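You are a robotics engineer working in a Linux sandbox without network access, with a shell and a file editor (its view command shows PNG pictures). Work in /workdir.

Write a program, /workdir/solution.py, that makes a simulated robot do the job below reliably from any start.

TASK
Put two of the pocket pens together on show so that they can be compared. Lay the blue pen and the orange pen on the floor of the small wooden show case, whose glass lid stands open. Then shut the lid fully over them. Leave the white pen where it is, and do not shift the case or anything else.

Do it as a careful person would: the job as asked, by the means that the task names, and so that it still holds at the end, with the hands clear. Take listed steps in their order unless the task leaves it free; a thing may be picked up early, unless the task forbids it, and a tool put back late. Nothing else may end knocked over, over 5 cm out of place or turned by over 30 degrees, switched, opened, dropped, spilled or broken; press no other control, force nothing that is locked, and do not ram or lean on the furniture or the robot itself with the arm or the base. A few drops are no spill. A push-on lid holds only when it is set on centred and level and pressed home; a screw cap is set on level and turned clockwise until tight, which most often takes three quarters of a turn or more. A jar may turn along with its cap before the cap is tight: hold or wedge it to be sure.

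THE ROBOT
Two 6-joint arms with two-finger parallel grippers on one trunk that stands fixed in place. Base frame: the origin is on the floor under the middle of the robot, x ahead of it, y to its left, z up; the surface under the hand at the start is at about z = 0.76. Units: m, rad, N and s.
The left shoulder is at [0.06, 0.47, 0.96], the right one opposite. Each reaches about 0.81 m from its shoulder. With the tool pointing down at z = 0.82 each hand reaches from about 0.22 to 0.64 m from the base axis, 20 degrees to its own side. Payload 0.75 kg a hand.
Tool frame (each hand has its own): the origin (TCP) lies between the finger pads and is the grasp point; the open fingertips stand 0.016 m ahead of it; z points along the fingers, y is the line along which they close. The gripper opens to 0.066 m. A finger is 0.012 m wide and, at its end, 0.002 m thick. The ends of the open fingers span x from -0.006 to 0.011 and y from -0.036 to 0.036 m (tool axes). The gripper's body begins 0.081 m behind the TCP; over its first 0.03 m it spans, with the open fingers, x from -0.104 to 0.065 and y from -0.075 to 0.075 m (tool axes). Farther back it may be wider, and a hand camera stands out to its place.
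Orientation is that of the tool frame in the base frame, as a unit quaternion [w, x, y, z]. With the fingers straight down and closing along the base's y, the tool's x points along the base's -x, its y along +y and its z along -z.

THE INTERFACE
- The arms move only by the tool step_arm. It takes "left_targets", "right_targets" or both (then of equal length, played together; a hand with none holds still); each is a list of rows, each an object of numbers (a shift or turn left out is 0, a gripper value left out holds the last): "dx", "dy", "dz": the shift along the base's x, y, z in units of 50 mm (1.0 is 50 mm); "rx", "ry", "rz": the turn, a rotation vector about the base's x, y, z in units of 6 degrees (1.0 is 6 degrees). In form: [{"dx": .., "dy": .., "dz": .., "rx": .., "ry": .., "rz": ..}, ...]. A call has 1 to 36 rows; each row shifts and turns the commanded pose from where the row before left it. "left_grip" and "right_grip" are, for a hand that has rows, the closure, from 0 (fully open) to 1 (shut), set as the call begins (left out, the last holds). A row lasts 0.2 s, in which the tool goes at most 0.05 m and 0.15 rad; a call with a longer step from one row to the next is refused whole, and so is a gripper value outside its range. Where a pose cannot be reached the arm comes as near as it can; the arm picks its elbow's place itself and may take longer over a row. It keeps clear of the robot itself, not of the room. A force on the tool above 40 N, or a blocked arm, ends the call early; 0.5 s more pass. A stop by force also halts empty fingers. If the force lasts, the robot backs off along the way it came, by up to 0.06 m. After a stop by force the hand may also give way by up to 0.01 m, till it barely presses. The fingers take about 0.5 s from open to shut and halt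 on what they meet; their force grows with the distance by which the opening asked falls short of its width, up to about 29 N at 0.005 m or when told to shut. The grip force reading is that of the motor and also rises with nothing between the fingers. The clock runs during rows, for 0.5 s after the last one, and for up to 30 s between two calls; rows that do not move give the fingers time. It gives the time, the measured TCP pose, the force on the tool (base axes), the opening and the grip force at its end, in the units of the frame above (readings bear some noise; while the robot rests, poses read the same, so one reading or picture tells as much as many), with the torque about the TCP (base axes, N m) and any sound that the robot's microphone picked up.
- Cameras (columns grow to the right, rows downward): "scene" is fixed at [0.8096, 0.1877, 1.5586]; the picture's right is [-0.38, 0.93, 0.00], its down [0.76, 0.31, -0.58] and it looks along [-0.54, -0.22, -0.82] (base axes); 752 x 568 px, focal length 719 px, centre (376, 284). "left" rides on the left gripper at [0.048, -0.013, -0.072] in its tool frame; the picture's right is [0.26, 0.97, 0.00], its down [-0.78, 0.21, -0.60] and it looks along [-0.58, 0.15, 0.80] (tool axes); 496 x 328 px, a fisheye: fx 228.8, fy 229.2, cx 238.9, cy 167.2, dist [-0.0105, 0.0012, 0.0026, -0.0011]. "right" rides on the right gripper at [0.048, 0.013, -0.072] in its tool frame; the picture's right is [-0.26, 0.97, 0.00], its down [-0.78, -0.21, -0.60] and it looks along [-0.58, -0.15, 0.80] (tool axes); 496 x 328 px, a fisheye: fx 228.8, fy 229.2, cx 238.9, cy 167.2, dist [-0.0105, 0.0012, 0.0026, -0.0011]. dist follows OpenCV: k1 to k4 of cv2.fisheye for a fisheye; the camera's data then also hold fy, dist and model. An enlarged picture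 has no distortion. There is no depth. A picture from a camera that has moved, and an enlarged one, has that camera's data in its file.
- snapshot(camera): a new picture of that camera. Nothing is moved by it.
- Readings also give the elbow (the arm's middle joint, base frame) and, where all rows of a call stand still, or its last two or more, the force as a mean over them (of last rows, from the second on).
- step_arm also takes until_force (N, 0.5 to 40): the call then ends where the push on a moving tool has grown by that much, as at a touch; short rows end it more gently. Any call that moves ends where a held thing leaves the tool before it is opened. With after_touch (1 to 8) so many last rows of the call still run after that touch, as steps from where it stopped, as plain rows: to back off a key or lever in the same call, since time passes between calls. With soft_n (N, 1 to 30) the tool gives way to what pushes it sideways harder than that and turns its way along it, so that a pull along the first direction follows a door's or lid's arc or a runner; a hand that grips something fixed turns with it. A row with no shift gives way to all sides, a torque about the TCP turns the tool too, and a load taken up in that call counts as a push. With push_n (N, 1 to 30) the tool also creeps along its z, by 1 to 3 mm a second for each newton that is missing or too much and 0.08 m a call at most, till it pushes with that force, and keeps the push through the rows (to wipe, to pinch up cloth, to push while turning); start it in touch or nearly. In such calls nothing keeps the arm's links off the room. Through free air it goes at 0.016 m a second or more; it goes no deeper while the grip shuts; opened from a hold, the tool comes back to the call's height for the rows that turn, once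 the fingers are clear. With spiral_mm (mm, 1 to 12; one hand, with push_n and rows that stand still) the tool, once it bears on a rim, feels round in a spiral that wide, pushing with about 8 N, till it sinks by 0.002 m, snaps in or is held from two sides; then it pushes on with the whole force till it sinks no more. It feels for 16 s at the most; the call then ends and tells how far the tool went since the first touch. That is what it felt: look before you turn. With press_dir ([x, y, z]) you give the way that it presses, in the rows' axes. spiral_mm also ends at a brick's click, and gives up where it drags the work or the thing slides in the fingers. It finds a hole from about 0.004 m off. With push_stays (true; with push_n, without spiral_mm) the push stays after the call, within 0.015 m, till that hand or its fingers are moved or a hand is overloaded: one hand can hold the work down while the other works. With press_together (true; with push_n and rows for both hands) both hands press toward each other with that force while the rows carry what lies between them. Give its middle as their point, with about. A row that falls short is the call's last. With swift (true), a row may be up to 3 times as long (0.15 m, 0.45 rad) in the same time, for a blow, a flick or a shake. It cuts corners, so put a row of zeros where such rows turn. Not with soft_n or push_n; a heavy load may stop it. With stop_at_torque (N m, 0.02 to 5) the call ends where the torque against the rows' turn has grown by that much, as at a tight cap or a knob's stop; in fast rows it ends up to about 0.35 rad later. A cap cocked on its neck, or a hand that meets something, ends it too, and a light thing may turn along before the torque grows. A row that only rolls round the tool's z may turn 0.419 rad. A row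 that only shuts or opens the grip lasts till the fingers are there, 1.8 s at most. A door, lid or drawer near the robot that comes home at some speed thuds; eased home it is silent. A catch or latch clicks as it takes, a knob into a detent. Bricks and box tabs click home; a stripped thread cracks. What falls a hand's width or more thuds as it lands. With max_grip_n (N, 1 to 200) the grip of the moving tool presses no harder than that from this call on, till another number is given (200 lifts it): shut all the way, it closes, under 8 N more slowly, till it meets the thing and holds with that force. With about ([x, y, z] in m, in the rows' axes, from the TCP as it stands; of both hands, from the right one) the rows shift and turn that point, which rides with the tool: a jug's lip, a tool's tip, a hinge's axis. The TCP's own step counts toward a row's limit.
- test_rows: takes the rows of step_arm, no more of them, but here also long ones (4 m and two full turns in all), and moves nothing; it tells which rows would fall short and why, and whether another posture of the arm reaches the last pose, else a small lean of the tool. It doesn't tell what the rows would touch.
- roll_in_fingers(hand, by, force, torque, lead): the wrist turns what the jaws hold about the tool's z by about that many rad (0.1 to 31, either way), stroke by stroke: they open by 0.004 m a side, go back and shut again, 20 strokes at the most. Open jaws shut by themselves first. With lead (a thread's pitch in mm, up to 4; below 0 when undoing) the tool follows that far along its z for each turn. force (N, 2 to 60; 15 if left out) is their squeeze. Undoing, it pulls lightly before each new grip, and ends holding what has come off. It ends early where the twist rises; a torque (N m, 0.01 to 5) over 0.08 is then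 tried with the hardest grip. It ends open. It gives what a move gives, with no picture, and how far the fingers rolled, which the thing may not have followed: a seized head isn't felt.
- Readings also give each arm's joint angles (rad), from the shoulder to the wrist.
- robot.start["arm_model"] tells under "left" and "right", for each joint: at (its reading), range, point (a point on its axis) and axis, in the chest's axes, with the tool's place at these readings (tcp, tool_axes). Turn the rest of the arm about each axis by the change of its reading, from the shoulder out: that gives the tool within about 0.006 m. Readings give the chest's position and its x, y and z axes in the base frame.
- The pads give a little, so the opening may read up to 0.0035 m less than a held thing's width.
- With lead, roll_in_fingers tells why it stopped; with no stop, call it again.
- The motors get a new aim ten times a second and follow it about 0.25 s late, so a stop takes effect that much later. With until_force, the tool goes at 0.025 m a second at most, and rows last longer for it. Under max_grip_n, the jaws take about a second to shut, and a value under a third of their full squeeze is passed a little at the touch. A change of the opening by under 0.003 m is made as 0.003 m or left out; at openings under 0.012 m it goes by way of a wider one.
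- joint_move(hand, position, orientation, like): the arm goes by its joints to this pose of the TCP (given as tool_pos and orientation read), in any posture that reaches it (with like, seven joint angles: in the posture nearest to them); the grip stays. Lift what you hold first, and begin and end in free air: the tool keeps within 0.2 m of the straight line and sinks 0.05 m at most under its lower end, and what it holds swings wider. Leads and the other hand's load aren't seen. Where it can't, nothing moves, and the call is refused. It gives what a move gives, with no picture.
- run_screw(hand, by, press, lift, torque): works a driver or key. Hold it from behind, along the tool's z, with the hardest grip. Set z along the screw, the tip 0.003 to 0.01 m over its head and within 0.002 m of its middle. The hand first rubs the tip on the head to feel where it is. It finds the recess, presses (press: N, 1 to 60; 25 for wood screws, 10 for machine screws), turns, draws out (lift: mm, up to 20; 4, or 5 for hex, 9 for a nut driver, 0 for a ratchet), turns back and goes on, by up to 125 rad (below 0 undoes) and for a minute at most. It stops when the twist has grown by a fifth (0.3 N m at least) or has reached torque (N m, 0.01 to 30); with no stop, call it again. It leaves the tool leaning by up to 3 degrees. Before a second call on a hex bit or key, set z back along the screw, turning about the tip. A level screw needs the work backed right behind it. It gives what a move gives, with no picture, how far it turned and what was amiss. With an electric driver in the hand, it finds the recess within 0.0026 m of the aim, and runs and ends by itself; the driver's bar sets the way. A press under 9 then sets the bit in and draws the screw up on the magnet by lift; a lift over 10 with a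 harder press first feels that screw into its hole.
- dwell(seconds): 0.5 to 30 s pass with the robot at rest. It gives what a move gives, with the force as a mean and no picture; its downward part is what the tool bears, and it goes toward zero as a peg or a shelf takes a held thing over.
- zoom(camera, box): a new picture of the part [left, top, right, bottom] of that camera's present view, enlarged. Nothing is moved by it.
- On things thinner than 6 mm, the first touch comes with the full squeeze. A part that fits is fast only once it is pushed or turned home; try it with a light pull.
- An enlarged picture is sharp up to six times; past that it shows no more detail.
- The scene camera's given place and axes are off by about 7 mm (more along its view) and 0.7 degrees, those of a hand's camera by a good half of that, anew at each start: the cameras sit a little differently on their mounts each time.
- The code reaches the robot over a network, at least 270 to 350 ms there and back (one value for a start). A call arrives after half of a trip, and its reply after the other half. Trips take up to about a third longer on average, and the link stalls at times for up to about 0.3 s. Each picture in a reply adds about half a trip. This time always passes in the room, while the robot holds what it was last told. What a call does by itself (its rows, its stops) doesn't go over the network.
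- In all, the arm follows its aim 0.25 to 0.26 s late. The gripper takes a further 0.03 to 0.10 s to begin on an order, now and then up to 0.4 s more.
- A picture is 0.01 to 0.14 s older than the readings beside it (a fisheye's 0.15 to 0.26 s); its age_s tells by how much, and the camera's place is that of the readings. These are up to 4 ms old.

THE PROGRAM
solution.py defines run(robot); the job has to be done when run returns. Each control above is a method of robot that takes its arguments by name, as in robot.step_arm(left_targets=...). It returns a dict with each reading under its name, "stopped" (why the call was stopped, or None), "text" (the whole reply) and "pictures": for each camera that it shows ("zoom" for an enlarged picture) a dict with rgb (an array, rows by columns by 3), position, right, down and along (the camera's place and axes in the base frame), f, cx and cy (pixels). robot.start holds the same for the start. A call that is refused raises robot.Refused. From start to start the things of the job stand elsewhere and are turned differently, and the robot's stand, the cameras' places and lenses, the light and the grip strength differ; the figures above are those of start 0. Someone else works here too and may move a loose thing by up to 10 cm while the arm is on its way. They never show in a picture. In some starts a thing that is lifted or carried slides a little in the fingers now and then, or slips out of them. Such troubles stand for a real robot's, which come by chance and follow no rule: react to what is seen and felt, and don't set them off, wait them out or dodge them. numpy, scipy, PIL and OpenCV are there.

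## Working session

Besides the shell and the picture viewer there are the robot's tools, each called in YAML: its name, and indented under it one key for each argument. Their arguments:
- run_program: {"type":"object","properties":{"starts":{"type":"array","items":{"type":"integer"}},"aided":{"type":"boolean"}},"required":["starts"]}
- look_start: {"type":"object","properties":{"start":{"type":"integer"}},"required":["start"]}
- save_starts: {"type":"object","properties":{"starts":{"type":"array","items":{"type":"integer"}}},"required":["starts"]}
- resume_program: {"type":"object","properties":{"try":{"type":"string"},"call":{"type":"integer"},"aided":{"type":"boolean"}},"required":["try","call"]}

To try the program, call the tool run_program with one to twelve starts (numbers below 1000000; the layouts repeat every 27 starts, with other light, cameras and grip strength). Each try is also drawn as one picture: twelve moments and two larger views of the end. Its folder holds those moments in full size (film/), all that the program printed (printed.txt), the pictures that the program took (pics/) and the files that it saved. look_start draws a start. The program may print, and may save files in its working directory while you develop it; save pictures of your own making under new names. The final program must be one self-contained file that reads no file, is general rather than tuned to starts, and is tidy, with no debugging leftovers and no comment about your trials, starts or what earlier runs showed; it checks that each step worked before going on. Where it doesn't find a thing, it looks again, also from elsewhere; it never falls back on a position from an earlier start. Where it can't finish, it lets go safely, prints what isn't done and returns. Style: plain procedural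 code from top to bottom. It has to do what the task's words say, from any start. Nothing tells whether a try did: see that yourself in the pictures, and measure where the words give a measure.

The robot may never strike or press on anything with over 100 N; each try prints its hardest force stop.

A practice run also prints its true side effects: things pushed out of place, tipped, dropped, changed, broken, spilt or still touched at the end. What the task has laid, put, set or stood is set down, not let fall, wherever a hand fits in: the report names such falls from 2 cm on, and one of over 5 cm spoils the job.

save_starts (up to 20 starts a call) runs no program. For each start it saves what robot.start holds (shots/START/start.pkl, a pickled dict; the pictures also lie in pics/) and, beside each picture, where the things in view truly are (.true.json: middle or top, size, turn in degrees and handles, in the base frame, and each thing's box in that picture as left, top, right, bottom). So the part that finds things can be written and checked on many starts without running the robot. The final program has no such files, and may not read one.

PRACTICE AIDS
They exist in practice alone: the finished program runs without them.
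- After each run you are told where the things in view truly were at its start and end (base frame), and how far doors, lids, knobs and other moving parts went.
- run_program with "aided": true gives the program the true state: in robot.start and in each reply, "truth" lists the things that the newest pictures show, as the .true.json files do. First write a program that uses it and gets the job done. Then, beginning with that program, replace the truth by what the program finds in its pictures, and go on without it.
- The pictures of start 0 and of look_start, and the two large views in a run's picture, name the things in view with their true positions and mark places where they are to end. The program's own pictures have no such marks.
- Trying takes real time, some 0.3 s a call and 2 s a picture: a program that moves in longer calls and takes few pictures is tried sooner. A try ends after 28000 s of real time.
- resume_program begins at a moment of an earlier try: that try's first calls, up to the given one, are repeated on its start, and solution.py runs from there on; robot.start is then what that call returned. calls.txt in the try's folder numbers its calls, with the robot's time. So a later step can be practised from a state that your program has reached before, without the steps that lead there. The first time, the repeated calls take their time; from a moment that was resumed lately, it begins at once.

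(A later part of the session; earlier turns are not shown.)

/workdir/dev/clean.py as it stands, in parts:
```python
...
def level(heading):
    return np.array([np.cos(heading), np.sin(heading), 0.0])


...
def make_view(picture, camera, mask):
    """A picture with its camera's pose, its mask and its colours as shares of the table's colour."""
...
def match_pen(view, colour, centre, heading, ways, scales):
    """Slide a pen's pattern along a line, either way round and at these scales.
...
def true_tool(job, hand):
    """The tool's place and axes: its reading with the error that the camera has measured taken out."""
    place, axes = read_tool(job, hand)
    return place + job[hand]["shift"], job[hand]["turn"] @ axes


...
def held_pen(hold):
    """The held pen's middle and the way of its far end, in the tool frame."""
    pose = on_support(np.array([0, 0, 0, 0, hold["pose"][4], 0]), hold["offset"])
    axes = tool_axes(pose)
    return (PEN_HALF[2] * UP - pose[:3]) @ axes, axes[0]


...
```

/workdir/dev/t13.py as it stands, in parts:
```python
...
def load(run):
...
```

```bash
cd /workdir && cat > dev/t45.py <<'E'
import re,glob,sys
for f in sorted(glob.glob(f'runs/{sys.argv[1]}_start*/dbg.txt')):
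    print(f.split('/')[1]); line=''
    for l in open(f):
        w=l.split()
        if 'CYCLE' in l: print(line) if line else 0; line=f" {w[2]:>2}{w[3][0]} o{float(w[4])*1000:.0f}"; first=True
        if not line: continue
        if w[1]=='touch' and first: line+=f' t{w[2]}'; first=False
        m=re.search(r"hold (\S+) .*pitch (\S+) op (\S+)",l)
        if m: line+=f" |{float(m[1]):.0f} p{m[2]} {float(m[3])*1000:.1f}"
        if 'STOPPED' in l: line+=' OUT'+w[5]
    print(line)
E
python3 dev/t45.py 024
```

```text
024_start10
  0r o10 t4.0 |10 p0 11.0 OUT5
  1r o0 t4.5 |-1 p0 11.0 |-1 p0 11.0 |-1 p1 11.0
  2r o22 t1.3 |21 p0 11.0 |21 p0 11.0 |21 p0 11.0
  3r o10 t3.9 |10 p0 11.0 |11 p0 11.0 |11 p0 11.0
  4r o0 t4.4 |-2 p0 11.0 |-4 p0 11.0 |-2 p0 11.0
  5r o22 t1.4 |22 p0 11.0 |22 p0 11.0 OUT8
  6l o10 t1.1 |10 p0 11.0 |9 p0 11.0 |8 p2 9.5
  7l o0 t1.4 |-2 p2 13.3 |-2 p3 13.3 |-2 p3 13.3
  8l o22 t1.1 |25 p3 11.0 |24 p3 11.0 |24 p3 11.0
  9l o10 t1.5 |8 p2 11.0 |9 p6 11.0 |8 p6 11.0
 10l o0 t1.2 |1 p2 13.7 |1 p2 13.7 |1 p2 13.7
 11l o22 t1.4 |24 p3 11.0 |22 p3 11.0 |22 p3 11.0
024_start131
  0l o10 t2.7 |8 p0 11.0 |9 p3 9.9 |9 p3 9.9
  1l o0 t2.4 |0 p2 13.6 |0 p2 13.6 |0 p2 13.6
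  2l o22 t2.9 |21 p2 11.0 |21 p2 11.0 |20 p1 9.9
  3l o10 t3.0 |8 p2 10.8 OUT6
  4l o0 t2.6 |-0 p2 13.6 |-0 p2 13.6 |-1 p2 13.6
  5l o22 t2.5 |22 p2 10.8 |22 p2 10.8 |22 p2 10.8
  6r o10 t2.6 |10 p0 11.0 |10 p0 11.0 |10 p0 11.0
  7r o0 t3.5 |0 p0 11.0 |0 p1 11.0 |8 p2 10.3
  8r o22 t2.9 |24 p0 11.0 |24 p0 11.0 |23 p1 10.8
  9r o10 t2.9 |11 p0 11.0 |10 p0 11.0 |10 p0 11.0
 10r o0 t3.2 |-1 p0 11.0 |-1 p0 11.0 |-1 p1 11.0
 11r o22 t3.0 |24 p0 11.0 |23 p0 11.0 |22 p3 9.7
024_start16
  0r o10 t-0.0 |9 p0 10.9 |8 p0 10.9 |8 p0 10.9
  1r o0 t-0.0 |1 p0 10.9 |1 p0 10.9 |1 p0 10.9
  2r o22 t-0.0 |24 p0 10.9 |22 p0 10.9 |22 p0 10.9
  3r o10 t-0.0 |9 p0 10.9 |9 p0 10.9 |9 p0 10.9
  4r o0 t0.1 |1 p0 10.9 |0 p1 10.8 |0 p1 10.8
  5r o22 t0.1 |20 p0 10.9 |20 p0 10.9 |20 p0 10.9
  6l o10 t-0.7 |10 p0 10.9 |10 p4 10.9 |10 p4 10.9
  7l o0 t-0.2 |0 p0 10.9 |0 p0 10.9 |0 p2 10.3
  8l o22 t-0.4 |21 p0 10.9 OUT5
  9l o10 t1.8 |9 p2 10.9 |9 p2 10.9 |8 p2 10.9
 10l o0 t3.6 |-4 p2 9.5 |-4 p2 9.4 |-4 p2 9.4
 11l o22 t3.6
024_start26
  0l o10 t3.2 |11 p0 11.0 |11 p0 11.0 |11 p0 11.0
  1l o0 t4.3 |-2 p0 11.0 |-2 p0 11.0 |-2 p0 11.0
  2l o22 t3.4 |22 p0 11.0 |21 p0 11.0 |21 p1 11.0
  3l o10 t3.1 |11 p0 11.0 |11 p1 11.0 |11 p1 11.0
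  4l o0 t4.3 |-1 p0 11.0 |-2 p0 11.0 |-2 p1 11.0
  5l o22 t3.4 |20 p0 11.0 |20 p0 11.0 |20 p0 11.0
  6r o10 t3.2 |8 p0 11.0 |10 p0 11.0 |10 p0 11.0
  7r o0 t3.3 |-7 p0 11.0 |-6 p0 11.0 |-7 p0 11.0
  8r o22 t1.6 |22 p0 11.0 |22 p0 11.0 |22 p0 11.0
  9r o10 t3.3 |7 p0 11.0 |7 p0 11.0 |6 p1 11.0
 10r o0 t3.0 |1 p0 11.0 OUT6
 11r o22 t2.3 |21 p2 11.0 |22 p2 11.0 |20 p1 9.9
```

```bash
cd /workdir && cat > dev/t46.py <<'E'
import sys,pickle,numpy as np,cv2,glob,re
sys.path.insert(0,'dev'); import clean as S
V=pickle.load(open('runs/024_start131/views.pkl','rb'))
v=[v for v in V if v['hand']=='right' and v['tag'][0]=='check_hold'][1]
def slid(rgb):
    w=dict(v['view'],rgb=rgb); view=S.make_view(w,w['camera'],w['mask'])
    job={'reply':v['reply'],'right':v['arm']}; hold=dict(v['arm']['hold'],offset=0.010)
    place,axes=S.true_tool(job,'right'); middle,far=S.held_pen(hold)
    c,h=place+axes@middle,np.arctan2(axes[1]@far,axes[0]@far)
    p=S.match_pen(view,'orange',c+0.004*S.UP,h,[hold['tip']],[1]); return round((p['centre']-c)@S.level(h)*1000,1),round(p['misfit'],2)
print('level',slid(v['view']['rgb']),'pivoted',slid(cv2.imread('runs/022_start131/pics/096_right.png')[...,::-1].copy()))
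rows=[]
for f in sorted(glob.glob('runs/0[12][0-9]_start*/dbg.txt')):
    if not '014'<=f.split('/')[1]<'024': continue
    last=None
    for l in open(f):
        if ' view ' in l: hand=l.split()[3]
        m=re.search(r"hold (\S+) (\S+) est \[([^\]]*)\] true \[([^\]]*)\]",l)
        if m:
            e,t=np.array(m[3].split(),float),np.array(m[4].split(),float); sg=-1 if hand=='left' else 1
            last=(sg,float(m[2]),e[1]*sg,t[1]*sg) if abs(e[1])<15 and abs(e[0])<40 else None
        if 'PRINT' in l: last=None
        m=re.search(r"find (blue|orange) .* true \[([^\]]*)\]",l)
        if m and last and (m[1]=='blue')==(last[0]<0):
            t=np.array(m[2].split(),float); rows.append((*last,t[1]*last[0])); last=None
A=np.array(rows); print(len(A))
for sg in(-1,1):
  for tip in(-1,1):
    B=A[(A[:,0]==sg)&(A[:,1]==tip)]; print(sg,tip,len(B),'est',B[:,2].mean().round(1),B[:,2].std().round(1),'true over',B[:,3].mean().round(1),B[:,3].std().round(1),'final',B[:,4].mean().round(1),B[:,4].std().round(1),np.sort(B[:,4]))
E
python3 dev/t46.py
```

```text
level (np.float64(0.0), np.float64(0.04)) pivoted (np.float64(6.0), np.float64(0.07))
46
-1 -1 8 est -0.6 1.5 true over 2.4 4.7 final 3.4 4.0 [-1.  1.  1.  2.  2.  2.  9. 11.]
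-1 1 15 est -0.6 1.2 true over 0.4 2.1 final 1.3 3.2 [-7. -3. -1. -1. -0.  1.  2.  2.  2.  3.  3.  3.  4.  5.  6.]
1 -1 11 est -0.4 1.3 true over 0.7 2.6 final -34.8 78.8 [-211. -192.   -5.   -2.   -1.    1.    2.    3.    4.    6.   12.]
1 1 12 est 0.6 1.2 true over 2.2 2.3 final 2.9 4.2 [-3. -3. -1.  0.  2.  2.  3.  4.  5.  6.  9. 11.]
```

```bash
cd /workdir && ls dev runs 2>/dev/null | head -120 && cat src/d_task.py
```

```text
dev:
an1.py
an2.py
an3.py
an4.py
build.sh
clean.py
cs.py
ds.pkl
ds.py
e1.py
e2.py
ed.py
kin.py
lg.sh
lib0.py
m1.png
m2.png
m3.png
mkdrop.py
mklift.py
mkmove.py
mont.py
moved.py
mv.py
mvd.py
o9.txt
plot.py
sm.py
smoke.py
summ.py
t1.py
t10.py
t11.py
t12.py
t13.py
t14.py
t15.py
t16.py
t17.py
t18.py
t19.py
t2.py
t20.py
t21.py
t22.py
t23.py
t24.py
t25.py
t26.py
t27.py
t3.py
t30.py
t31.py
t32.py
t33.py
t34.py
t35.py
t4.py
t40.py
t41.py
t42.py
t43.py
t44.py
t45.py
t46.py
t5.py
t6.py
t7.py
t8.py
t9.py
vis.py

runs:
003_start0
004_start0
005_start2
005_start29
006_start2
007_start0
007_start1
007_start2
008_start19
008_start3
008_start4
008_start6
008_start7
008_start8
009_start13
009_start23
009_start7
010_start0
010_start11
010_start13
010_start22
010_start24
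010_start7
011_start10
011_start12
011_start14
011_start24
011_start5
011_start9
012_start12
013_start12
013_start15
013_start16
013_start17
013_start18
013_start20
014_start12
014_start15
014_start17
014_start3
014_start33
014_start36
015_start12
015_start15
015_start17
015_start3
# ---------------------------------------------------------------- looking

def hand_view(job, hand):
    """A new view from the hand's camera. Pictures of the open fingers also refine its place on the gripper."""
    arm, opening = job[hand], job["reply"][hand + "_opening"]
    picture = job["robot"].snapshot(camera=hand)["pictures"][hand]
    if opening > WIDE - 0.001 and arm["mount_points"] < 52:
        arm["brightest"] = np.maximum(arm["brightest"], picture["rgb"])
        mount, fitting = fit_mount(picture, arm["brightest"], arm["given_mount"])
        if fitting > arm["mount_points"]:
            arm.update(mount=mount, mount_points=fitting)
    place, axes = true_tool(job, hand)
    camera = axes @ arm["mount"][0], place + axes @ arm["mount"][1]
    return make_view(picture, camera, picture_mask(picture, arm["mount"], opening))


def scene_view(job):
    picture = job["robot"].snapshot(camera="scene")["pictures"]["scene"]
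    return make_view(picture, camera_pose(picture), picture_mask(picture))


def overviews(job):
    """Views of the table: the scene camera's, before and after the arms make way, then the hands' from high up."""
    yield scene_view(job)
    for hand in SIDE:
        park(job, hand)
    yield scene_view(job)
    for x, y in [(0.33, 0.2), (0.33, 0.03), (0.29, 0.32), (0.42, 0.15)]:
        for hand, side in SIDE.items():
            park(job, other(hand))
            move(job, hand, [np.array([x, side * y, TABLE + 0.23, 0, -5 * DEG, 0])], 0.15)
            yield hand_view(job, hand)


def set_case(job, case):
    job["case"] = case
    job["left"]["calibrated"] = job["right"]["calibrated"] = False


def watch_case(job):
    """Make sure that the case hasn't been moved, if the scene camera can see it past the arm."""
    case, before = find_case(scene_view(job)), job["case"]
    if case and (np.linalg.norm(case["origin"] - before["origin"]) > 0.012
                 or abs(rotation_vector(case["axes"] @ before["axes"].T)[2]) > 3 * DEG):
        set_case(job, case)
        raise RuntimeError("the case has been moved")


def survey(job, colours):
    """Find the case and the pens of these colours, from as many views as it takes to be sure of them."""
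    best, job["hand"] = {colour: PLAUSIBLE for colour in colours if colour not in job["pens"]}, None
    for view in overviews(job):
        if not job["case"]:
            set_case(job, find_case(view))
        if not job["case"]:
            continue
        for colour in best:
            pen = find_pen(view, colour, np.array([0.42, 0, TABLE + PEN_HALF[2]]), (0.21, 0.42), job["case"])
            if pen and pen["likeness"] > best[colour]:
                job["pens"][colour], best[colour] = pen, pen["likeness"]
        if min(best.values(), default=1) > SURE:
            return
    if not job["case"]:
        raise RuntimeError("the open case is nowhere to be seen")
    if colours and not set(colours) & set(job["pens"]):
        raise RuntimeError(f"the {colours[0]} pen is nowhere to be seen")


def other(hand):
    return "left" if hand == "right" else "right"


def case_pose(job, hand, place, lean, roll):
    """The pose at a place in the case's frame that looks along the hinge and is tipped by roll away from the lid."""
    case = job["case"]
    heading = rotation_vector(case["axes"])[2] - SIDE[hand] * 90 * DEG
    return np.r_[case["origin"] + case["axes"] @ place, heading, lean, SIDE[hand] * roll]


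def go_over_case(job, hand, back):
    """Take the open hand to where its camera sees the whole case, and give that view."""
    poses = [case_pose(job, hand, [-0.025 - back, SIDE[hand] * (0.04 + back), 0.115 + back], lean, lean)
             for lean in np.arange(10, 36, 5) * DEG]
    travel(job, hand, max(poses, key=lambda pose: min(spare_reach(job, hand, [pose]), 0.01)), tolerance=0.01)
    set_opening(job, hand, WIDE)
    return hand_view(job, hand)


def calibrate(job, hand, view, half):
    """Measure the error of the tool's reading against the case, which the view shows; False if it doesn't."""
    arm, case = job[hand], job["case"]
    fitted = fit_case(view, case, half)
    if fitted is None:
        return False
    camera = case["axes"] @ fitted[0], case["origin"] + case["axes"] @ fitted[1]
    axes = camera[0] @ arm["mount"][0].T
    read_place, read_axes = read_tool(job, hand)
    arm.update(turn=axes @ read_axes.T, shift=camera[1] - axes @ arm["mount"][1] - read_place, calibrated=True)
    if not job[other(hand)]["calibrated"]:
        job[other(hand)]["shift"] = arm["shift"] * [1, 1, 0]
    view["camera"] = camera
    return True


def lies_on_floor(case, pen):
    line = (pen_line(pen["centre"], pen["heading"]) - case["origin"]) @ case["axes"]
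    return (np.abs(line[:, :2]) < FLOOR_HALF + 0.002).all() and abs(pen["scale"] - 1) < 0.07


def note_perch(case, eye, pen):
    """If the pen shows in front of the rim's top, it rests on it: note the point of the rim under it."""
    along = pen["scale"] * np.array(sorted(span(0.052, 0.002), key=abs))
    rays = pen["centre"] + np.outer(along, level(pen["heading"])) - eye
    in_rim, on_axis = (eye + rays * (TABLE + RIM_Z + height - eye[2]) / rays[0, 2] for height in (-0.002, PEN_HALF[2]))
    over = np.min([box_distance(in_rim, *wall) for wall in in_base_frame(case, case_walls())], 0) < -0.0015
    if over.any():
        pen.update(centre=on_axis[0], perch=on_axis[over][0] - PEN_HALF[2] * UP)


def loose_colours(job):
    return [colour for colour in COLOURS if not job["pens"].get(colour, {}).get("laid")]


def inspect_case(job, hand):
    """Look into the open case: calibrate the hand by it and note which pens lie well on its floor."""
    park(job, other(hand))
    watch_case(job)
    for back in (0, 0.03):
        view = go_over_case(job, hand, back)
        if calibrate(job, hand, view, 0.06):
            break
    else:
        set_case(job, None)
        raise RuntimeError("the open case is not where it was")
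    case, pens = job["case"], job["pens"]
    for colour in COLOURS:
        pen = find_pen(view, colour, case["origin"] + (FLOOR_Z + PEN_HALF[2]) * UP, (0.1, 0.11), case)
        if pen and pen["misfit"] < 0.2 and pen["contrast"] > 0.09 and np.linalg.norm(pen["centre"] - case["origin"]) < 0.1:
            pens[colour] = dict(pen, laid=lies_on_floor(case, pen))
            if not pens[colour]["laid"]:
                note_perch(case, view["camera"][1], pens[colour])
        elif colour not in loose_colours(job):
            del pens[colour]
    loose = loose_colours(job)
    laid = sorted((pens[colour] for colour in COLOURS if colour not in loose), key=lambda pen: -pen["scale"])
    if len(laid) == 2:
        laid[0]["laid"] = box_distance(pen_line(laid[0]["centre"], laid[0]["heading"]), *pen_box(laid[1])).min() > 0.001
    elif laid:
        laid[0]["laid"] = plan_laying(job, hand, loose[0], 15 * DEG)[0] > -0.015


# ---------------------------------------------------------------- choosing how to hold a pen

def on_support(pose, offset):
    """From the point under a pen's middle to the pose that holds it offset nearer, the fingertips touching down."""
    axes = tool_axes(pose)
    tips = grid(PAD_X + span(0.0046, 0.0046), [-0.008, 0.008], [TIP_Z])
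    height = -(tips @ axes[2]).min()
    pad = axes @ [PAD_X, 0, (PEN_HALF[2] - height - PAD_X * axes[2, 0]) / axes[2, 2]]
    return np.r_[pose[:3] + PEN_HALF[2] * UP - offset * level(pose[3]) - pad, pose[3:]]


def grip_pose(job, pen, heading, lean, roll, offset):
    """The pose that grips the pen. One that rests on the rim is gripped there, or lower down beside the rim."""
    heading += wrap(pen["heading"] - heading, np.pi)
    if "perch" in pen:
        inward = level(heading) * np.sign((pen["centre"] - pen["perch"]) @ level(heading) + 1e-9)
        return on_support(np.r_[pen["perch"] + max(offset, 0) * (inward - 0.6 * UP), heading, lean, roll], 0)
    height = support(job, pen["centre"] - offset * level(heading))
    return on_support(np.r_[pen["centre"][:2], height, heading, lean, roll], offset)


def look_pose(grip):
    return grip + np.r_[-0.07 * tool_axes(grip)[:, 2] - 0.025 * level(grip[3]), 0, 0, 0]


def merit(gap, reach):
    """Room round the hand and spare reach count up to what is enough; a lack of either counts heavily."""
    return min(gap, 0.008) + 0.2 * min(reach, 0.03) + 4 * min(gap, 0) + 4 * min(reach, 0)


def plan_laying(job, hand, colour, lean):
    """Where across the floor to lay the pen and how far to tip the hand from the lid: (merit, x, roll).

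    The first pen goes near the front wall, which leaves the most room for the second.
    """
    boxes, points, plans = obstacles(job, hand, COLOURS), hand_points(RELEASE_OPENING), []
    laid = [pen_box(pen) for name, pen in job["pens"].items() if name != colour and pen.get("laid")]
    for x, roll in grid(span(0.028, 0.004) if laid else [-0.02, -0.018], np.arange(-5, 31, 5) * DEG):
        spot = case_pose(job, hand, [x, 0, FLOOR_Z], lean, roll)
        pose = on_support(spot, GRIP_OFFSET)
        poses = [pose, raised(pose, CARRY_HEIGHT)]
        gap = clearance(poses, points, boxes)
        if laid:
            line = pen_line(spot[:3] + PEN_HALF[2] * UP, spot[3])
            gap = min(gap, clearance([pose], points, laid) + 0.006, box_distance(line, *laid[0]).min() - 0.009)
        plans.append((merit(gap, spare_reach(job, hand, poses)) - 0.02 * abs(roll), x, roll))
    return max(plans)


def plan_grip(job, hand, colour):
    """The best way for this hand to take the pen so that it can also lay it: (merit, (heading, lean, roll, offset))."""
    pen, boxes, plans = job["pens"][colour], obstacles(job, hand, [colour]), []
    narrow, wide = hand_points(PICK_OPENING), hand_points(WIDE)
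    headings = [usable_heading(hand, pen["heading"] + turn) for turn in (0, np.pi)]
    for lean in np.array([5, 15, 22, 30]) * DEG:
        laying = plan_laying(job, hand, colour, lean)[0]
        for heading, roll, extra in grid(headings, span(20 * DEG, 10 * DEG), [0, 0.015, -0.015]):
            way = heading, lean, roll, GRIP_OFFSET + extra
            grip = grip_pose(job, pen, *way)
            gap = min(clearance([grip, raised(grip, CARRY_HEIGHT)], narrow, boxes), clearance([look_pose(grip)], wide, boxes))
            cost = 0.004 * abs(lean - 15 * DEG) + 0.015 * abs(roll) + 0.2 * abs(extra) + 0.001 * abs(heading + SIDE[hand] * 1.2)
            plans.append((laying + merit(gap, spare_reach(job, hand, [grip, look_pose(grip)])) - cost, way))
    return max(plans)


# ---------------------------------------------------------------- the steps of the job

def look_for_pen(job, hand, colour, half):
    """Find the pen again near where it was, and the white one if it lies near; gives how far the pen has moved."""
    view, before = hand_view(job, hand), job["pens"].pop(colour)
    centre = np.r_[before["centre"][:2], support(job, before["centre"]) + PEN_HALF[2]]
    pen = find_pen(view, colour, centre, (half, half), job["case"])
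    if pen is None or pen["likeness"] < (SURE if np.linalg.norm(pen["centre"] - centre) > 0.04 else PLAUSIBLE):
        raise RuntimeError(f"the {colour} pen is not where it was")
    if pen["seen"] > 0.95 and abs(pen["scale"] - 1) < 0.2:
        pen["centre"][:2] += (1 - 1 / pen["scale"]) * (view["camera"][1] - pen["centre"])[:2]
    job["pens"][colour] = pen
    if half > 0.1:
        job["pens"].pop("white", None)
        white = find_pen(view, "white", pen["centre"], (half, half), job["case"])
        if white:
            job["pens"]["white"] = white
    return np.linalg.norm(pen["centre"] - before["centre"]) + 0.05 * abs(wrap(pen["heading"] - before["heading"], np.pi))


def holding(job, hand):
    return 0.004 < job["reply"][hand + "_opening"] < 0.017


def take_hold(job, hand, colour):
    """Shut the fingers on the pen and note the hold: its pose, its offset and whether the tip points away."""
    set_opening(job, hand, 0)
    pen, here = job["pens"].pop(colour), present_pose(job, hand)
    if not 0.008 < job["reply"][hand + "_opening"] < 0.017:
        raise RuntimeError(f"the fingers missed the {colour} pen")
    at_middle = on_support(np.r_[pen["centre"], here[3:]], 0)
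    job[hand]["hold"] = dict(pose=here, offset=(at_middle - here)[:3] @ level(here[3]),
                             tip=np.sign(np.cos(pen["heading"] - here[3])))


def choose_grip(job, hand, colour):
    value, way = plan_grip(job, hand, colour)
    if value < -0.03:
        del job["pens"][colour]
        raise RuntimeError(f"the {hand} hand can't get at the {colour} pen")
    return way


def pick_up(job, hand, colour):
    """Go to the pen, looking again on the way, and grip it where it lies."""
    for _ in range(4):
        way = choose_grip(job, hand, colour)
        look = look_pose(grip_pose(job, job["pens"][colour], *way))
        if distance(present_pose(job, hand), look) < 0.02:
            break
        travel(job, hand, look, tolerance=0.008)
        look_for_pen(job, hand, colour, 0.13)
    set_opening(job, hand, PICK_OPENING)
    grip = grip_pose(job, job["pens"][colour], *way)
    for _ in range(3):
        travel(job, hand, raised(grip, HOVER_HEIGHT), speed=0.08, tolerance=0.002)
        if look_for_pen(job, hand, colour, 0.04) > 0.025:
            raise RuntimeError(f"the {colour} pen has moved")
        grip = grip_pose(job, job["pens"][colour], *way)
        if distance(raised(grip, HOVER_HEIGHT), present_pose(job, hand)) < 0.008:
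            break
    if touch_down(job, hand, grip) > 0.016:
        raise RuntimeError(f"the fingers came down on something beside the {colour} pen")
    take_hold(job, hand, colour)


def take_off_rim(job, hand, colour):
    """Grip the pen where it rests on the case's rim and set it down on the table."""
    grip = grip_pose(job, job["pens"][colour], *choose_grip(job, hand, colour))
    set_opening(job, hand, PICK_OPENING)
    travel(job, hand, raised(grip, HOVER_HEIGHT), speed=0.08, tolerance=0.002)
    touch_down(job, hand, grip, 0)
    take_hold(job, hand, colour)
    let_go(job, hand)


def held_pen(hold):
    """The held pen's middle and the way of its far end, in the tool frame."""
    pose = on_support(np.array([0, 0, 0, 0, hold["pose"][4], 0]), hold["offset"])
    axes = tool_axes(pose)
    return (PEN_HALF[2] * UP - pose[:3]) @ axes, axes[0]


def load_points(hold):
    middle, far = held_pen(hold)
    return middle + np.outer(span(0.07, 0.01), far)


def check_hold(job, hand, colour):
    """Make sure that the pen is still held, and measure how far along it the fingers are."""
    if not holding(job, hand):
        raise RuntimeError(f"the {colour} pen has slipped out")
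    hold, (place, axes) = job[hand]["hold"], true_tool(job, hand)
    middle, far = held_pen(hold)
    centre, heading = place + axes @ middle, np.arctan2(axes[1] @ far, axes[0] @ far)
    pen = match_pen(hand_view(job, hand), colour, centre + 0.004 * UP, heading, [hold["tip"]], [1])
    hold["offset"] += (pen["centre"] - centre) @ level(heading)


def lay_in_case(job, hand, colour):
    """Carry the held pen low over the table into the case, set it on the floor and let go."""
    hold = job[hand]["hold"]
    settle(job, hand, [raised(hold["pose"], CARRY_HEIGHT + TABLE - support(job, hold["pose"][:3]))], 0.05, 0.003)
    watch_case(job)
    check_hold(job, hand, colour)
    _, x, roll = plan_laying(job, hand, colour, hold["pose"][4])
    spot = case_pose(job, hand, [x, 0, FLOOR_Z], hold["pose"][4], roll)
    for _ in range(4):
        pose = on_support(spot, hold["offset"])
        travel(job, hand, raised(pose, CARRY_HEIGHT - FLOOR_Z), load_points(hold), 0.06, 0.002)
        watch_case(job)
        check_hold(job, hand, colour)
        if distance(pose, on_support(spot, hold["offset"])) < 0.003:
            break
    if touch_down(job, hand, on_support(spot, hold["offset"])) > 0.008:
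        raise RuntimeError("the hand came down on something in the case")
    del job[hand]["hold"]
    release(job, hand)


def release(job, hand):
    """Open just wide enough and draw the fingers up, clear of the case's rim."""
    set_opening(job, hand, max(RELEASE_OPENING, job["reply"][hand + "_opening"]))
    here = present_pose(job, hand)
    move(job, hand, [here + np.r_[-0.02 * tool_axes(here)[:, 2] + 0.03 * UP, 0, 0, 0]], 0.05)


def lid_pose(job, hand, tilts, angle, across):
    """The pose that has the lid's tab, at this angle, between the fingers and so far across toward the far one.

    The finger under the tab only ever draws back: if it advanced, the tab would catch on it and push the case.
    """
    lean, first_roll, last_roll = tilts
    roll = np.interp(angle, np.array([20, 56, 90]) * DEG, [last_roll, 30 * DEG, first_roll])
    last_overlap = min(0.0072 / np.sin(last_roll), (WIDE * np.sin(last_roll) - 0.01) / np.cos(last_roll)) / np.cos(lean)
    overlap = np.interp(angle, np.array([0, 50, 59]) * DEG, [min(last_overlap, 0.014), 0.018, 0.02])
    pose = case_pose(job, hand, HINGE + lid_axes(angle) @ [TAB_END, 0, 0.003], lean, roll)
    pose[:3] -= tool_axes(pose) @ [PAD_X, SIDE[hand] * across, TIP_Z - overlap]
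    return pose


def lid_stages(job, hand, tilts):
    """Openings and poses: straddle the tab, tip the lid over, lower it on the near finger, slide from under it."""
    def arc(across, *angles):
        return [lid_pose(job, hand, tilts, angle * DEG, across) for angle in angles]

    straddle, shut = arc(0.018, 100)[0], arc(-WIDE / 2, 0)[0]
    aside = shut - np.r_[0.005 * job["case"]["axes"][:, 0], 0, 0, 0]
    clear = aside - np.r_[0.003 * job["case"]["axes"][:, 0] + 0.022 * tool_axes(shut)[:, 2], 0, 0, 0]
    return [(WIDE, [raised(straddle, 0.04)]),
            (WIDE, [straddle] + arc(0.031, 97, 92, 86)),
            (0.028, arc(0.012, 75) + arc(-0.014, 59)),
            (WIDE, arc(-WIDE / 2, 46, 39, 32, 25)),
            (WIDE, arc(-WIDE / 2, 18, 12)),
            (WIDE, arc(-WIDE / 2, 6, 0)),
            (WIDE, [aside, clear, raised(clear, 0.04)])]


def plan_lid(job, hand):
    """The stages with the flattest finger under the tab that the beam and the arm's reach allow: (merit, stages)."""
    plans, points = [], hand_points(WIDE)
    for tilts in grid([5, 15, 22, 30], [10, 20, 30], np.arange(15, 36, 2.5)) * DEG:
        stages = lid_stages(job, hand, tilts)
        poses = [pose for _, way in stages for pose in way]
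        gap, reach = clearance(poses[-9:], points, [beam(job, hand)]), spare_reach(job, hand, poses)
        plans.append((merit(gap + 0.01, reach) + tilts @ [-0.008, -0.006, 0.015], stages))
    return max(plans, key=lambda plan: plan[0])


def shut_lid(job, hand):
    """Ease the lid shut, then look at what angle it stands."""
    (_, (above,)), *stages = plan_lid(job, hand)[1]
    travel(job, hand, above)
    watch_case(job)
    try:
        for opening, poses in stages:
            set_opening(job, hand, opening)
            move(job, hand, poses, 0.04)
    except RuntimeError as trouble:
        print("Letting go of the lid:", trouble)
        set_opening(job, hand, WIDE)
        release(job, hand)
    job["case"]["lid"] = LID_ANGLES[1]
    view = go_over_case(job, hand, 0)
    job["case"]["lid"] = max(LID_ANGLES, key=lambda angle: search_case(view, dict(job["case"], lid=angle),
                                                                       (0.006, 0.006), 0.002, [0])[0])


def carry_back(job, hand, hold):
    """Take the held pen over a free spot of the table near where it was picked up, no nearer to the table's edge."""
    here, load, height = present_pose(job, hand), load_points(hold), hold["pose"][2] + CARRY_HEIGHT
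    settle(job, hand, [raised(here, height - here[2])], 0.05, 0.003)
    points, boxes, spots = np.r_[hand_points(PICK_OPENING), load], obstacles(job, hand), []
    for shift in grid(np.arange(0, 0.13, 0.03), span(0.24, 0.03)):
        pose = np.r_[hold["pose"][:2] + shift, TABLE + TIP_Z, hold["pose"][3:]]
        value = merit(clearance([pose], points, boxes) - 0.012, spare_reach(job, hand, [pose]))
        spots.append((value - 0.05 * np.linalg.norm(shift) - 0.05 * shift[0], raised(pose, height - pose[2])))
    travel(job, hand, max(spots, key=lambda spot: spot[0])[1], load, 0.06)


def let_go(job, hand):
    """Set down whatever the hand holds and draw it back from the table."""
    hold = job[hand].pop("hold", None)
    if holding(job, hand):
        if hold:
            carry_back(job, hand, hold)
        here = present_pose(job, hand)
        touch_down(job, hand, raised(here, TABLE + TIP_Z - here[2]))
    if present_pose(job, hand)[2] < TABLE + 0.09:
        release(job, hand)


def next_step(job):
    """Do the next thing that isn't done: lay a pen and check it, or shut the lid."""
    loose = loose_colours(job)
    if not job["case"] or not set(loose) <= set(job["pens"]):
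        survey(job, loose)
    if not loose:
        hand = max(SIDE, key=lambda hand: plan_lid(job, hand)[0] + 0.004 * (hand == job["hand"]))
    else:
        colour = max((colour for colour in loose if colour in job["pens"]),
                     key=lambda colour: support(job, job["pens"][colour]["centre"]))
        hand = max(SIDE, key=lambda hand: plan_grip(job, hand, colour)[0])
    if hand != job["hand"] or not job[hand]["calibrated"]:
        job["hand"] = hand
        inspect_case(job, hand)
    if loose_colours(job) != loose:
        return
    if not loose:
        shut_lid(job, hand)
    elif "perch" in job["pens"][colour]:
        take_off_rim(job, hand, colour)
    else:
        pick_up(job, hand, colour)
        lay_in_case(job, hand, colour)
        inspect_case(job, hand)


def run(robot):
    job = dict(robot=robot, reply=robot.start, case=None, pens={}, hand=None)
    for hand in SIDE:
        picture, (place, axes) = robot.start["pictures"][hand], read_tool(job, hand)
        camera = camera_pose(picture)
        mount = axes.T @ camera[0], axes.T @ (camera[1] - place)
        job[hand] = dict(model=dict(robot.start["arm_model"][hand], chest=np.array(robot.start["chest position"])),
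                         lead=np.zeros(6), shift=np.zeros(3), turn=np.eye(3), calibrated=False,
                         given_mount=mount, mount=mount, mount_points=20, brightest=picture["rgb"])
    for step in range(MOST_STEPS + 3):
        try:
            for hand in SIDE:
                let_go(job, hand)
            if step >= MOST_STEPS or (job["case"] and job["case"]["lid"] < 60 * DEG):
                for hand in SIDE:
                    park(job, hand)
                break
            next_step(job)
        except (RuntimeError, ValueError, robot.Refused) as trouble:
            print("Trying again:", trouble)
            job["hand"] = None
    undone = [f"the {colour} pen is not on the case's floor" for colour in loose_colours(job)]
    if not job["case"] or job["case"]["lid"] > 0:
        undone.append("the lid is not shut")
    print("Not done: " + "; ".join(undone) if undone else "Both pens lie in the case and its lid is shut.")
```

```bash
cd /workdir && cat src/c_arms.py
```

```text
# ---------------------------------------------------------------- moving an arm

def forward(model, joints):
    """The tool's place and axes, and the arm's Jacobian, at these joint angles."""
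    axes, origin, hinges, pivots = np.eye(3), model["chest"], [], []
    for j, angle in zip(JOINTS, joints):
        hinge, pivot = unit(np.array(model["axis"][j])), np.array(model["point"][j])
        hinges.append(axes @ hinge)
        pivots.append(axes @ pivot + origin)
        axes = axes @ rotation(hinge * (angle - model["at"][j]))
        origin = pivots[-1] - axes @ pivot
    place = axes @ model["tcp"] + origin
    return place, axes @ np.transpose(model["tool_axes"]), np.c_[np.cross(hinges, place - pivots), hinges].T


def inverse(model, place, axes, joints):
    for _ in range(20):
        now_place, now_axes, jacobian = forward(model, joints)
        error = np.r_[place - now_place, rotation_vector(axes @ now_axes.T)]
        if np.abs(error).max() < 1e-5:
            return joints
        joints = joints + np.clip(np.linalg.solve(jacobian.T @ jacobian + 1e-6 * np.eye(6), jacobian.T @ error), -0.2, 0.2)
    raise RuntimeError("a pose is out of reach")


def aim_for(model, joints):
    """The place and axes to command for these joint angles; the farther out the arm is, the more it sags."""
    place, axes, jacobian = forward(model, joints)
    return place - SAG * jacobian[2, 1] * UP, axes


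def read_tool(job, hand):
    w, x, y, z = job["reply"][hand + "_orientation"]
    return np.array(job["reply"][hand + "_tool_pos"]), Rotation.from_quat([x, y, z, w]).as_matrix()


def read_joints(job, hand):
    return np.array(job["reply"][hand + "_joint angles"])[JOINTS]


def true_tool(job, hand):
    """The tool's place and axes: its reading with the error that the camera has measured taken out."""
    place, axes = read_tool(job, hand)
    return place + job[hand]["shift"], job[hand]["turn"] @ axes


def usable_heading(hand, heading):
    """The heading as an angle round the middle of the wrist's range."""
    middle = -SIDE[hand] * 40 * DEG
    return middle + wrap(heading - middle)


def present_pose(job, hand):
    place, axes = true_tool(job, hand)
    heading, roll, pitch = Rotation.from_matrix(axes * [-1, 1, -1]).as_euler("ZXY")
    return np.r_[place, usable_heading(hand, heading), -pitch, roll]


def distance(a, b):
    """How far two poses are apart, a turn counted as the way that a point 0.2 m out goes."""
    return max(np.linalg.norm((b - a)[:3]), 0.2 * np.linalg.norm((b - a)[3:]))


def between(poses, step):
    return [pose for a, b in zip(poses, poses[1:]) for pose in np.linspace(a, b, int(distance(a, b) / step) + 2)[1:]]


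def send(job, hand, rows, opening=None):
    for first in range(0, len(rows), 36):
        options = {hand + "_targets": [dict(zip(("dx", "dy", "dz", "rx", "ry", "rz"), map(float, row)))
                                       for row in rows[first:first + 36]]}
        if opening is not None:
            options[hand + "_grip"] = 1 - opening / WIDE
        job["reply"] = job["robot"].step_arm(**options)
        if job["reply"]["stopped"]:
            raise RuntimeError(f"the {hand} arm was stopped: {job['reply']['stopped']}")


def set_opening(job, hand, opening):
    if abs(job["reply"][hand + "_opening"] - opening) > 0.002:
        send(job, hand, np.zeros((2, 6)), opening)


def rows_between(a, b):
    row = np.r_[(b[0] - a[0]) / 0.05, rotation_vector(b[1] @ a[1].T) / (6 * DEG)]
    parts = int(max(np.linalg.norm(row[:3]) / 0.95, np.linalg.norm(row[3:]) / 1.4)) + 1
    return [row / parts] * parts


def move(job, hand, poses, speed=0.12, pressing=False):
    """Go through the poses. Friction holds each joint back, so its aim leads by its play, the way it turns."""
    arm, (place, axes) = job[hand], read_tool(job, hand)
    joints, lead, run, rows = read_joints(job, hand), arm["lead"], np.zeros(6), []
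    model_place, model_axes, _ = forward(arm["model"], joints)
    aim = aim_for(arm["model"], joints + lead)
    for pose in between([present_pose(job, hand), *poses], 0.2 * speed):
        goal = inverse(arm["model"], pose[:3] - arm["shift"] - place + model_place,
                       arm["turn"].T @ tool_axes(pose) @ axes.T @ model_axes, joints)
        step, joints = goal - joints, goal
        run = np.where(step * run < 0, step, run + step)
        limit = np.maximum(JOINT_PLAY, lead * np.sign(step))
        lead = np.clip(lead + 8 * step, -limit, limit)
        last, aim = aim, aim_for(arm["model"], joints + lead)
        rows += rows_between(last, aim)
    arm["lead"] = np.zeros(6)
    send(job, hand, rows + [np.zeros(6)])
    over = read_joints(job, hand) - joints
    turning = np.where(np.abs(run + over) > 0.003, np.sign(run + over), np.clip((lead - over) / JOINT_PLAY, -1, 1))
    arm["lead"] = lead - over if pressing else turning * JOINT_PLAY


def settle(job, hand, poses, speed=0.12, tolerance=0.002):
    """Go through the poses and correct the last one by the readings."""
    move(job, hand, poses, speed)
    for _ in range(3):
        if np.linalg.norm((present_pose(job, hand) - poses[-1])[:3]) <= tolerance:
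            break
        move(job, hand, poses[-1:], speed)


def touch_down(job, hand, pose, deepest=0.012):
    """Sink in short steps till the fingertips rest, then stop pressing; gives how far above the pose that is.

    A touch shows as a push beyond the friction of free sinking. One that comes early has to show twice.
    """
    arm, here, friction, touches = job[hand], present_pose(job, hand), 10, 0
    for _ in range(14):
        height = here[2] - pose[2]
        step = np.clip(0.45 * height, 0.003, 0.003 if touches else 0.012)
        aim = raised(pose, height - step) if height > 0.008 else raised(here, -step)
        move(job, hand, [aim], 0.03, pressing=True)
        here, push = present_pose(job, hand), job["reply"][hand + "_contact_force"][2]
        if here[2] - aim[2] < 0.0012 and push < friction + 4:
            friction, touches = max(push, 3.5), 0
        elif push > friction + 2.5:
            touches += 1
        if touches > (here[2] > pose[2] + 0.007) or here[2] < pose[2] - deepest:
            break
    joints, lead, arm["lead"] = read_joints(job, hand), arm["lead"], np.zeros(6)
    send(job, hand, rows_between(forward(arm["model"], joints + lead), forward(arm["model"], joints)))
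    return here[2] - pose[2]


# ---------------------------------------------------------------- keeping clear of things

def pen_box(pen):
    return pen["centre"], about_z(pen["heading"]), PEN_HALF


def pen_line(centre, heading):
    return centre + np.outer(span(0.052, 0.013), level(heading))


def support(job, place):
    """The height of what lies under a place: the case's floor or the table."""
    spot = (place - job["case"]["origin"]) @ job["case"]["axes"]
    return TABLE + FLOOR_Z * (np.abs(spot[:2]) < CASE_HALF).all()


def obstacles(job, hand, without=()):
    """The case, its lid, the pens and the beam that the arms stand on."""
    case = job["case"]
    lid = box([0, -CASE_HALF[1], 0], [TAB_END, CASE_HALF[1], 0.008], HINGE, lid_axes(case["lid"]))
    pens = [pen_box(pen) for colour, pen in job["pens"].items() if colour not in without]
    return in_base_frame(case, [lid, *case_walls()]) + pens + [beam(job, hand)]


def beam(job, hand):
    return box([-0.2, -0.7, 0.805], [0.172, 0.7, 0.87], job[hand]["shift"])


def clearance(poses, points, boxes):
    """The least gap between tool points and boxes over the poses, less a margin that grows away from the tips."""
    margin = 0.002 + 0.06 * np.linalg.norm(points - TIP_Z * UP, axis=1)
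    moved = np.array([pose[:3] + points @ tool_axes(pose).T for pose in poses])
    return min((box_distance(moved, *each) - margin).min() for each in boxes)


def spare_reach(job, hand, poses):
    """How much farther the arm could stretch at the farthest pose; below 0 also past the wrist's range."""
    model, spare = job[hand]["model"], []
    for pose in poses:
        arm = pose[:3] - job[hand]["shift"] - WRIST * tool_axes(pose)[:, 2] - model["chest"] - model["point"][1]
        twist = abs(pose[3] - np.arctan2(arm[1], arm[0]))
        spare.append(min(REACH - np.linalg.norm(arm), 0.2 * (155 * DEG - twist)))
    return min(spare)


def travel(job, hand, goal, load=None, speed=0.12, tolerance=0.003):
    """Go to the goal by the shortest way that is clear: straight, round the lid, or over it."""
    here, case, boxes = present_pose(job, hand), job["case"], obstacles(job, hand)
    points = hand_points(job["reply"][hand + "_opening"])
    points = points if load is None else np.r_[points, load]
    ways = [[goal]]
    for x, y, share in grid([-0.04, 0, 0.06, 0.12, 0.18], span(0.2, 0.04), [0, 0.5, 1]):
        place = case["origin"] + case["axes"] @ [x, y, 0]
        ways.append([np.r_[place[:2], max(here[2], goal[2]), (here + share * (goal - here))[3:]], goal])
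    for height in (0.05, 0.1, 0.15, 0.2) if load is None else ():
        ways.append([raised(pose, max(0, TABLE + height - pose[2])) for pose in (here, goal)] + [goal])
    ways.sort(key=lambda way: sum(map(distance, [here, *way], way)))
    ways.append([raised(pose, max(0, TABLE + 0.21 - pose[2])) for pose in (here, goal)] + [goal])
    at_ends = [clearance([here, goal], points, [each]) for each in boxes]
    for way in ways:
        poses = between([here, *way], 0.012)
        if spare_reach(job, hand, poses) > -0.012 and all(clearance(poses, points, [each]) > min(0.012, gap - 0.002)
                                                          for each, gap in zip(boxes, at_ends)):
            return settle(job, hand, way, speed, tolerance)
    raise RuntimeError(f"there is no clear way for the {hand} hand")


def park(job, hand):
    """Go up and out to the arm's own side, with the fingers open."""
    here, rest = present_pose(job, hand), np.array([0.32, SIDE[hand] * 0.37, TABLE + 0.26, 0, 0, 0])
    if distance(here, rest) > 0.05:
        above = raised(here, max(0, TABLE + 0.21 - here[2]))
        above[:2] += 0.03 * unit(rest[:2] - here[:2])
        move(job, hand, [above, rest], 0.15)
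    set_opening(job, hand, WIDE)
```

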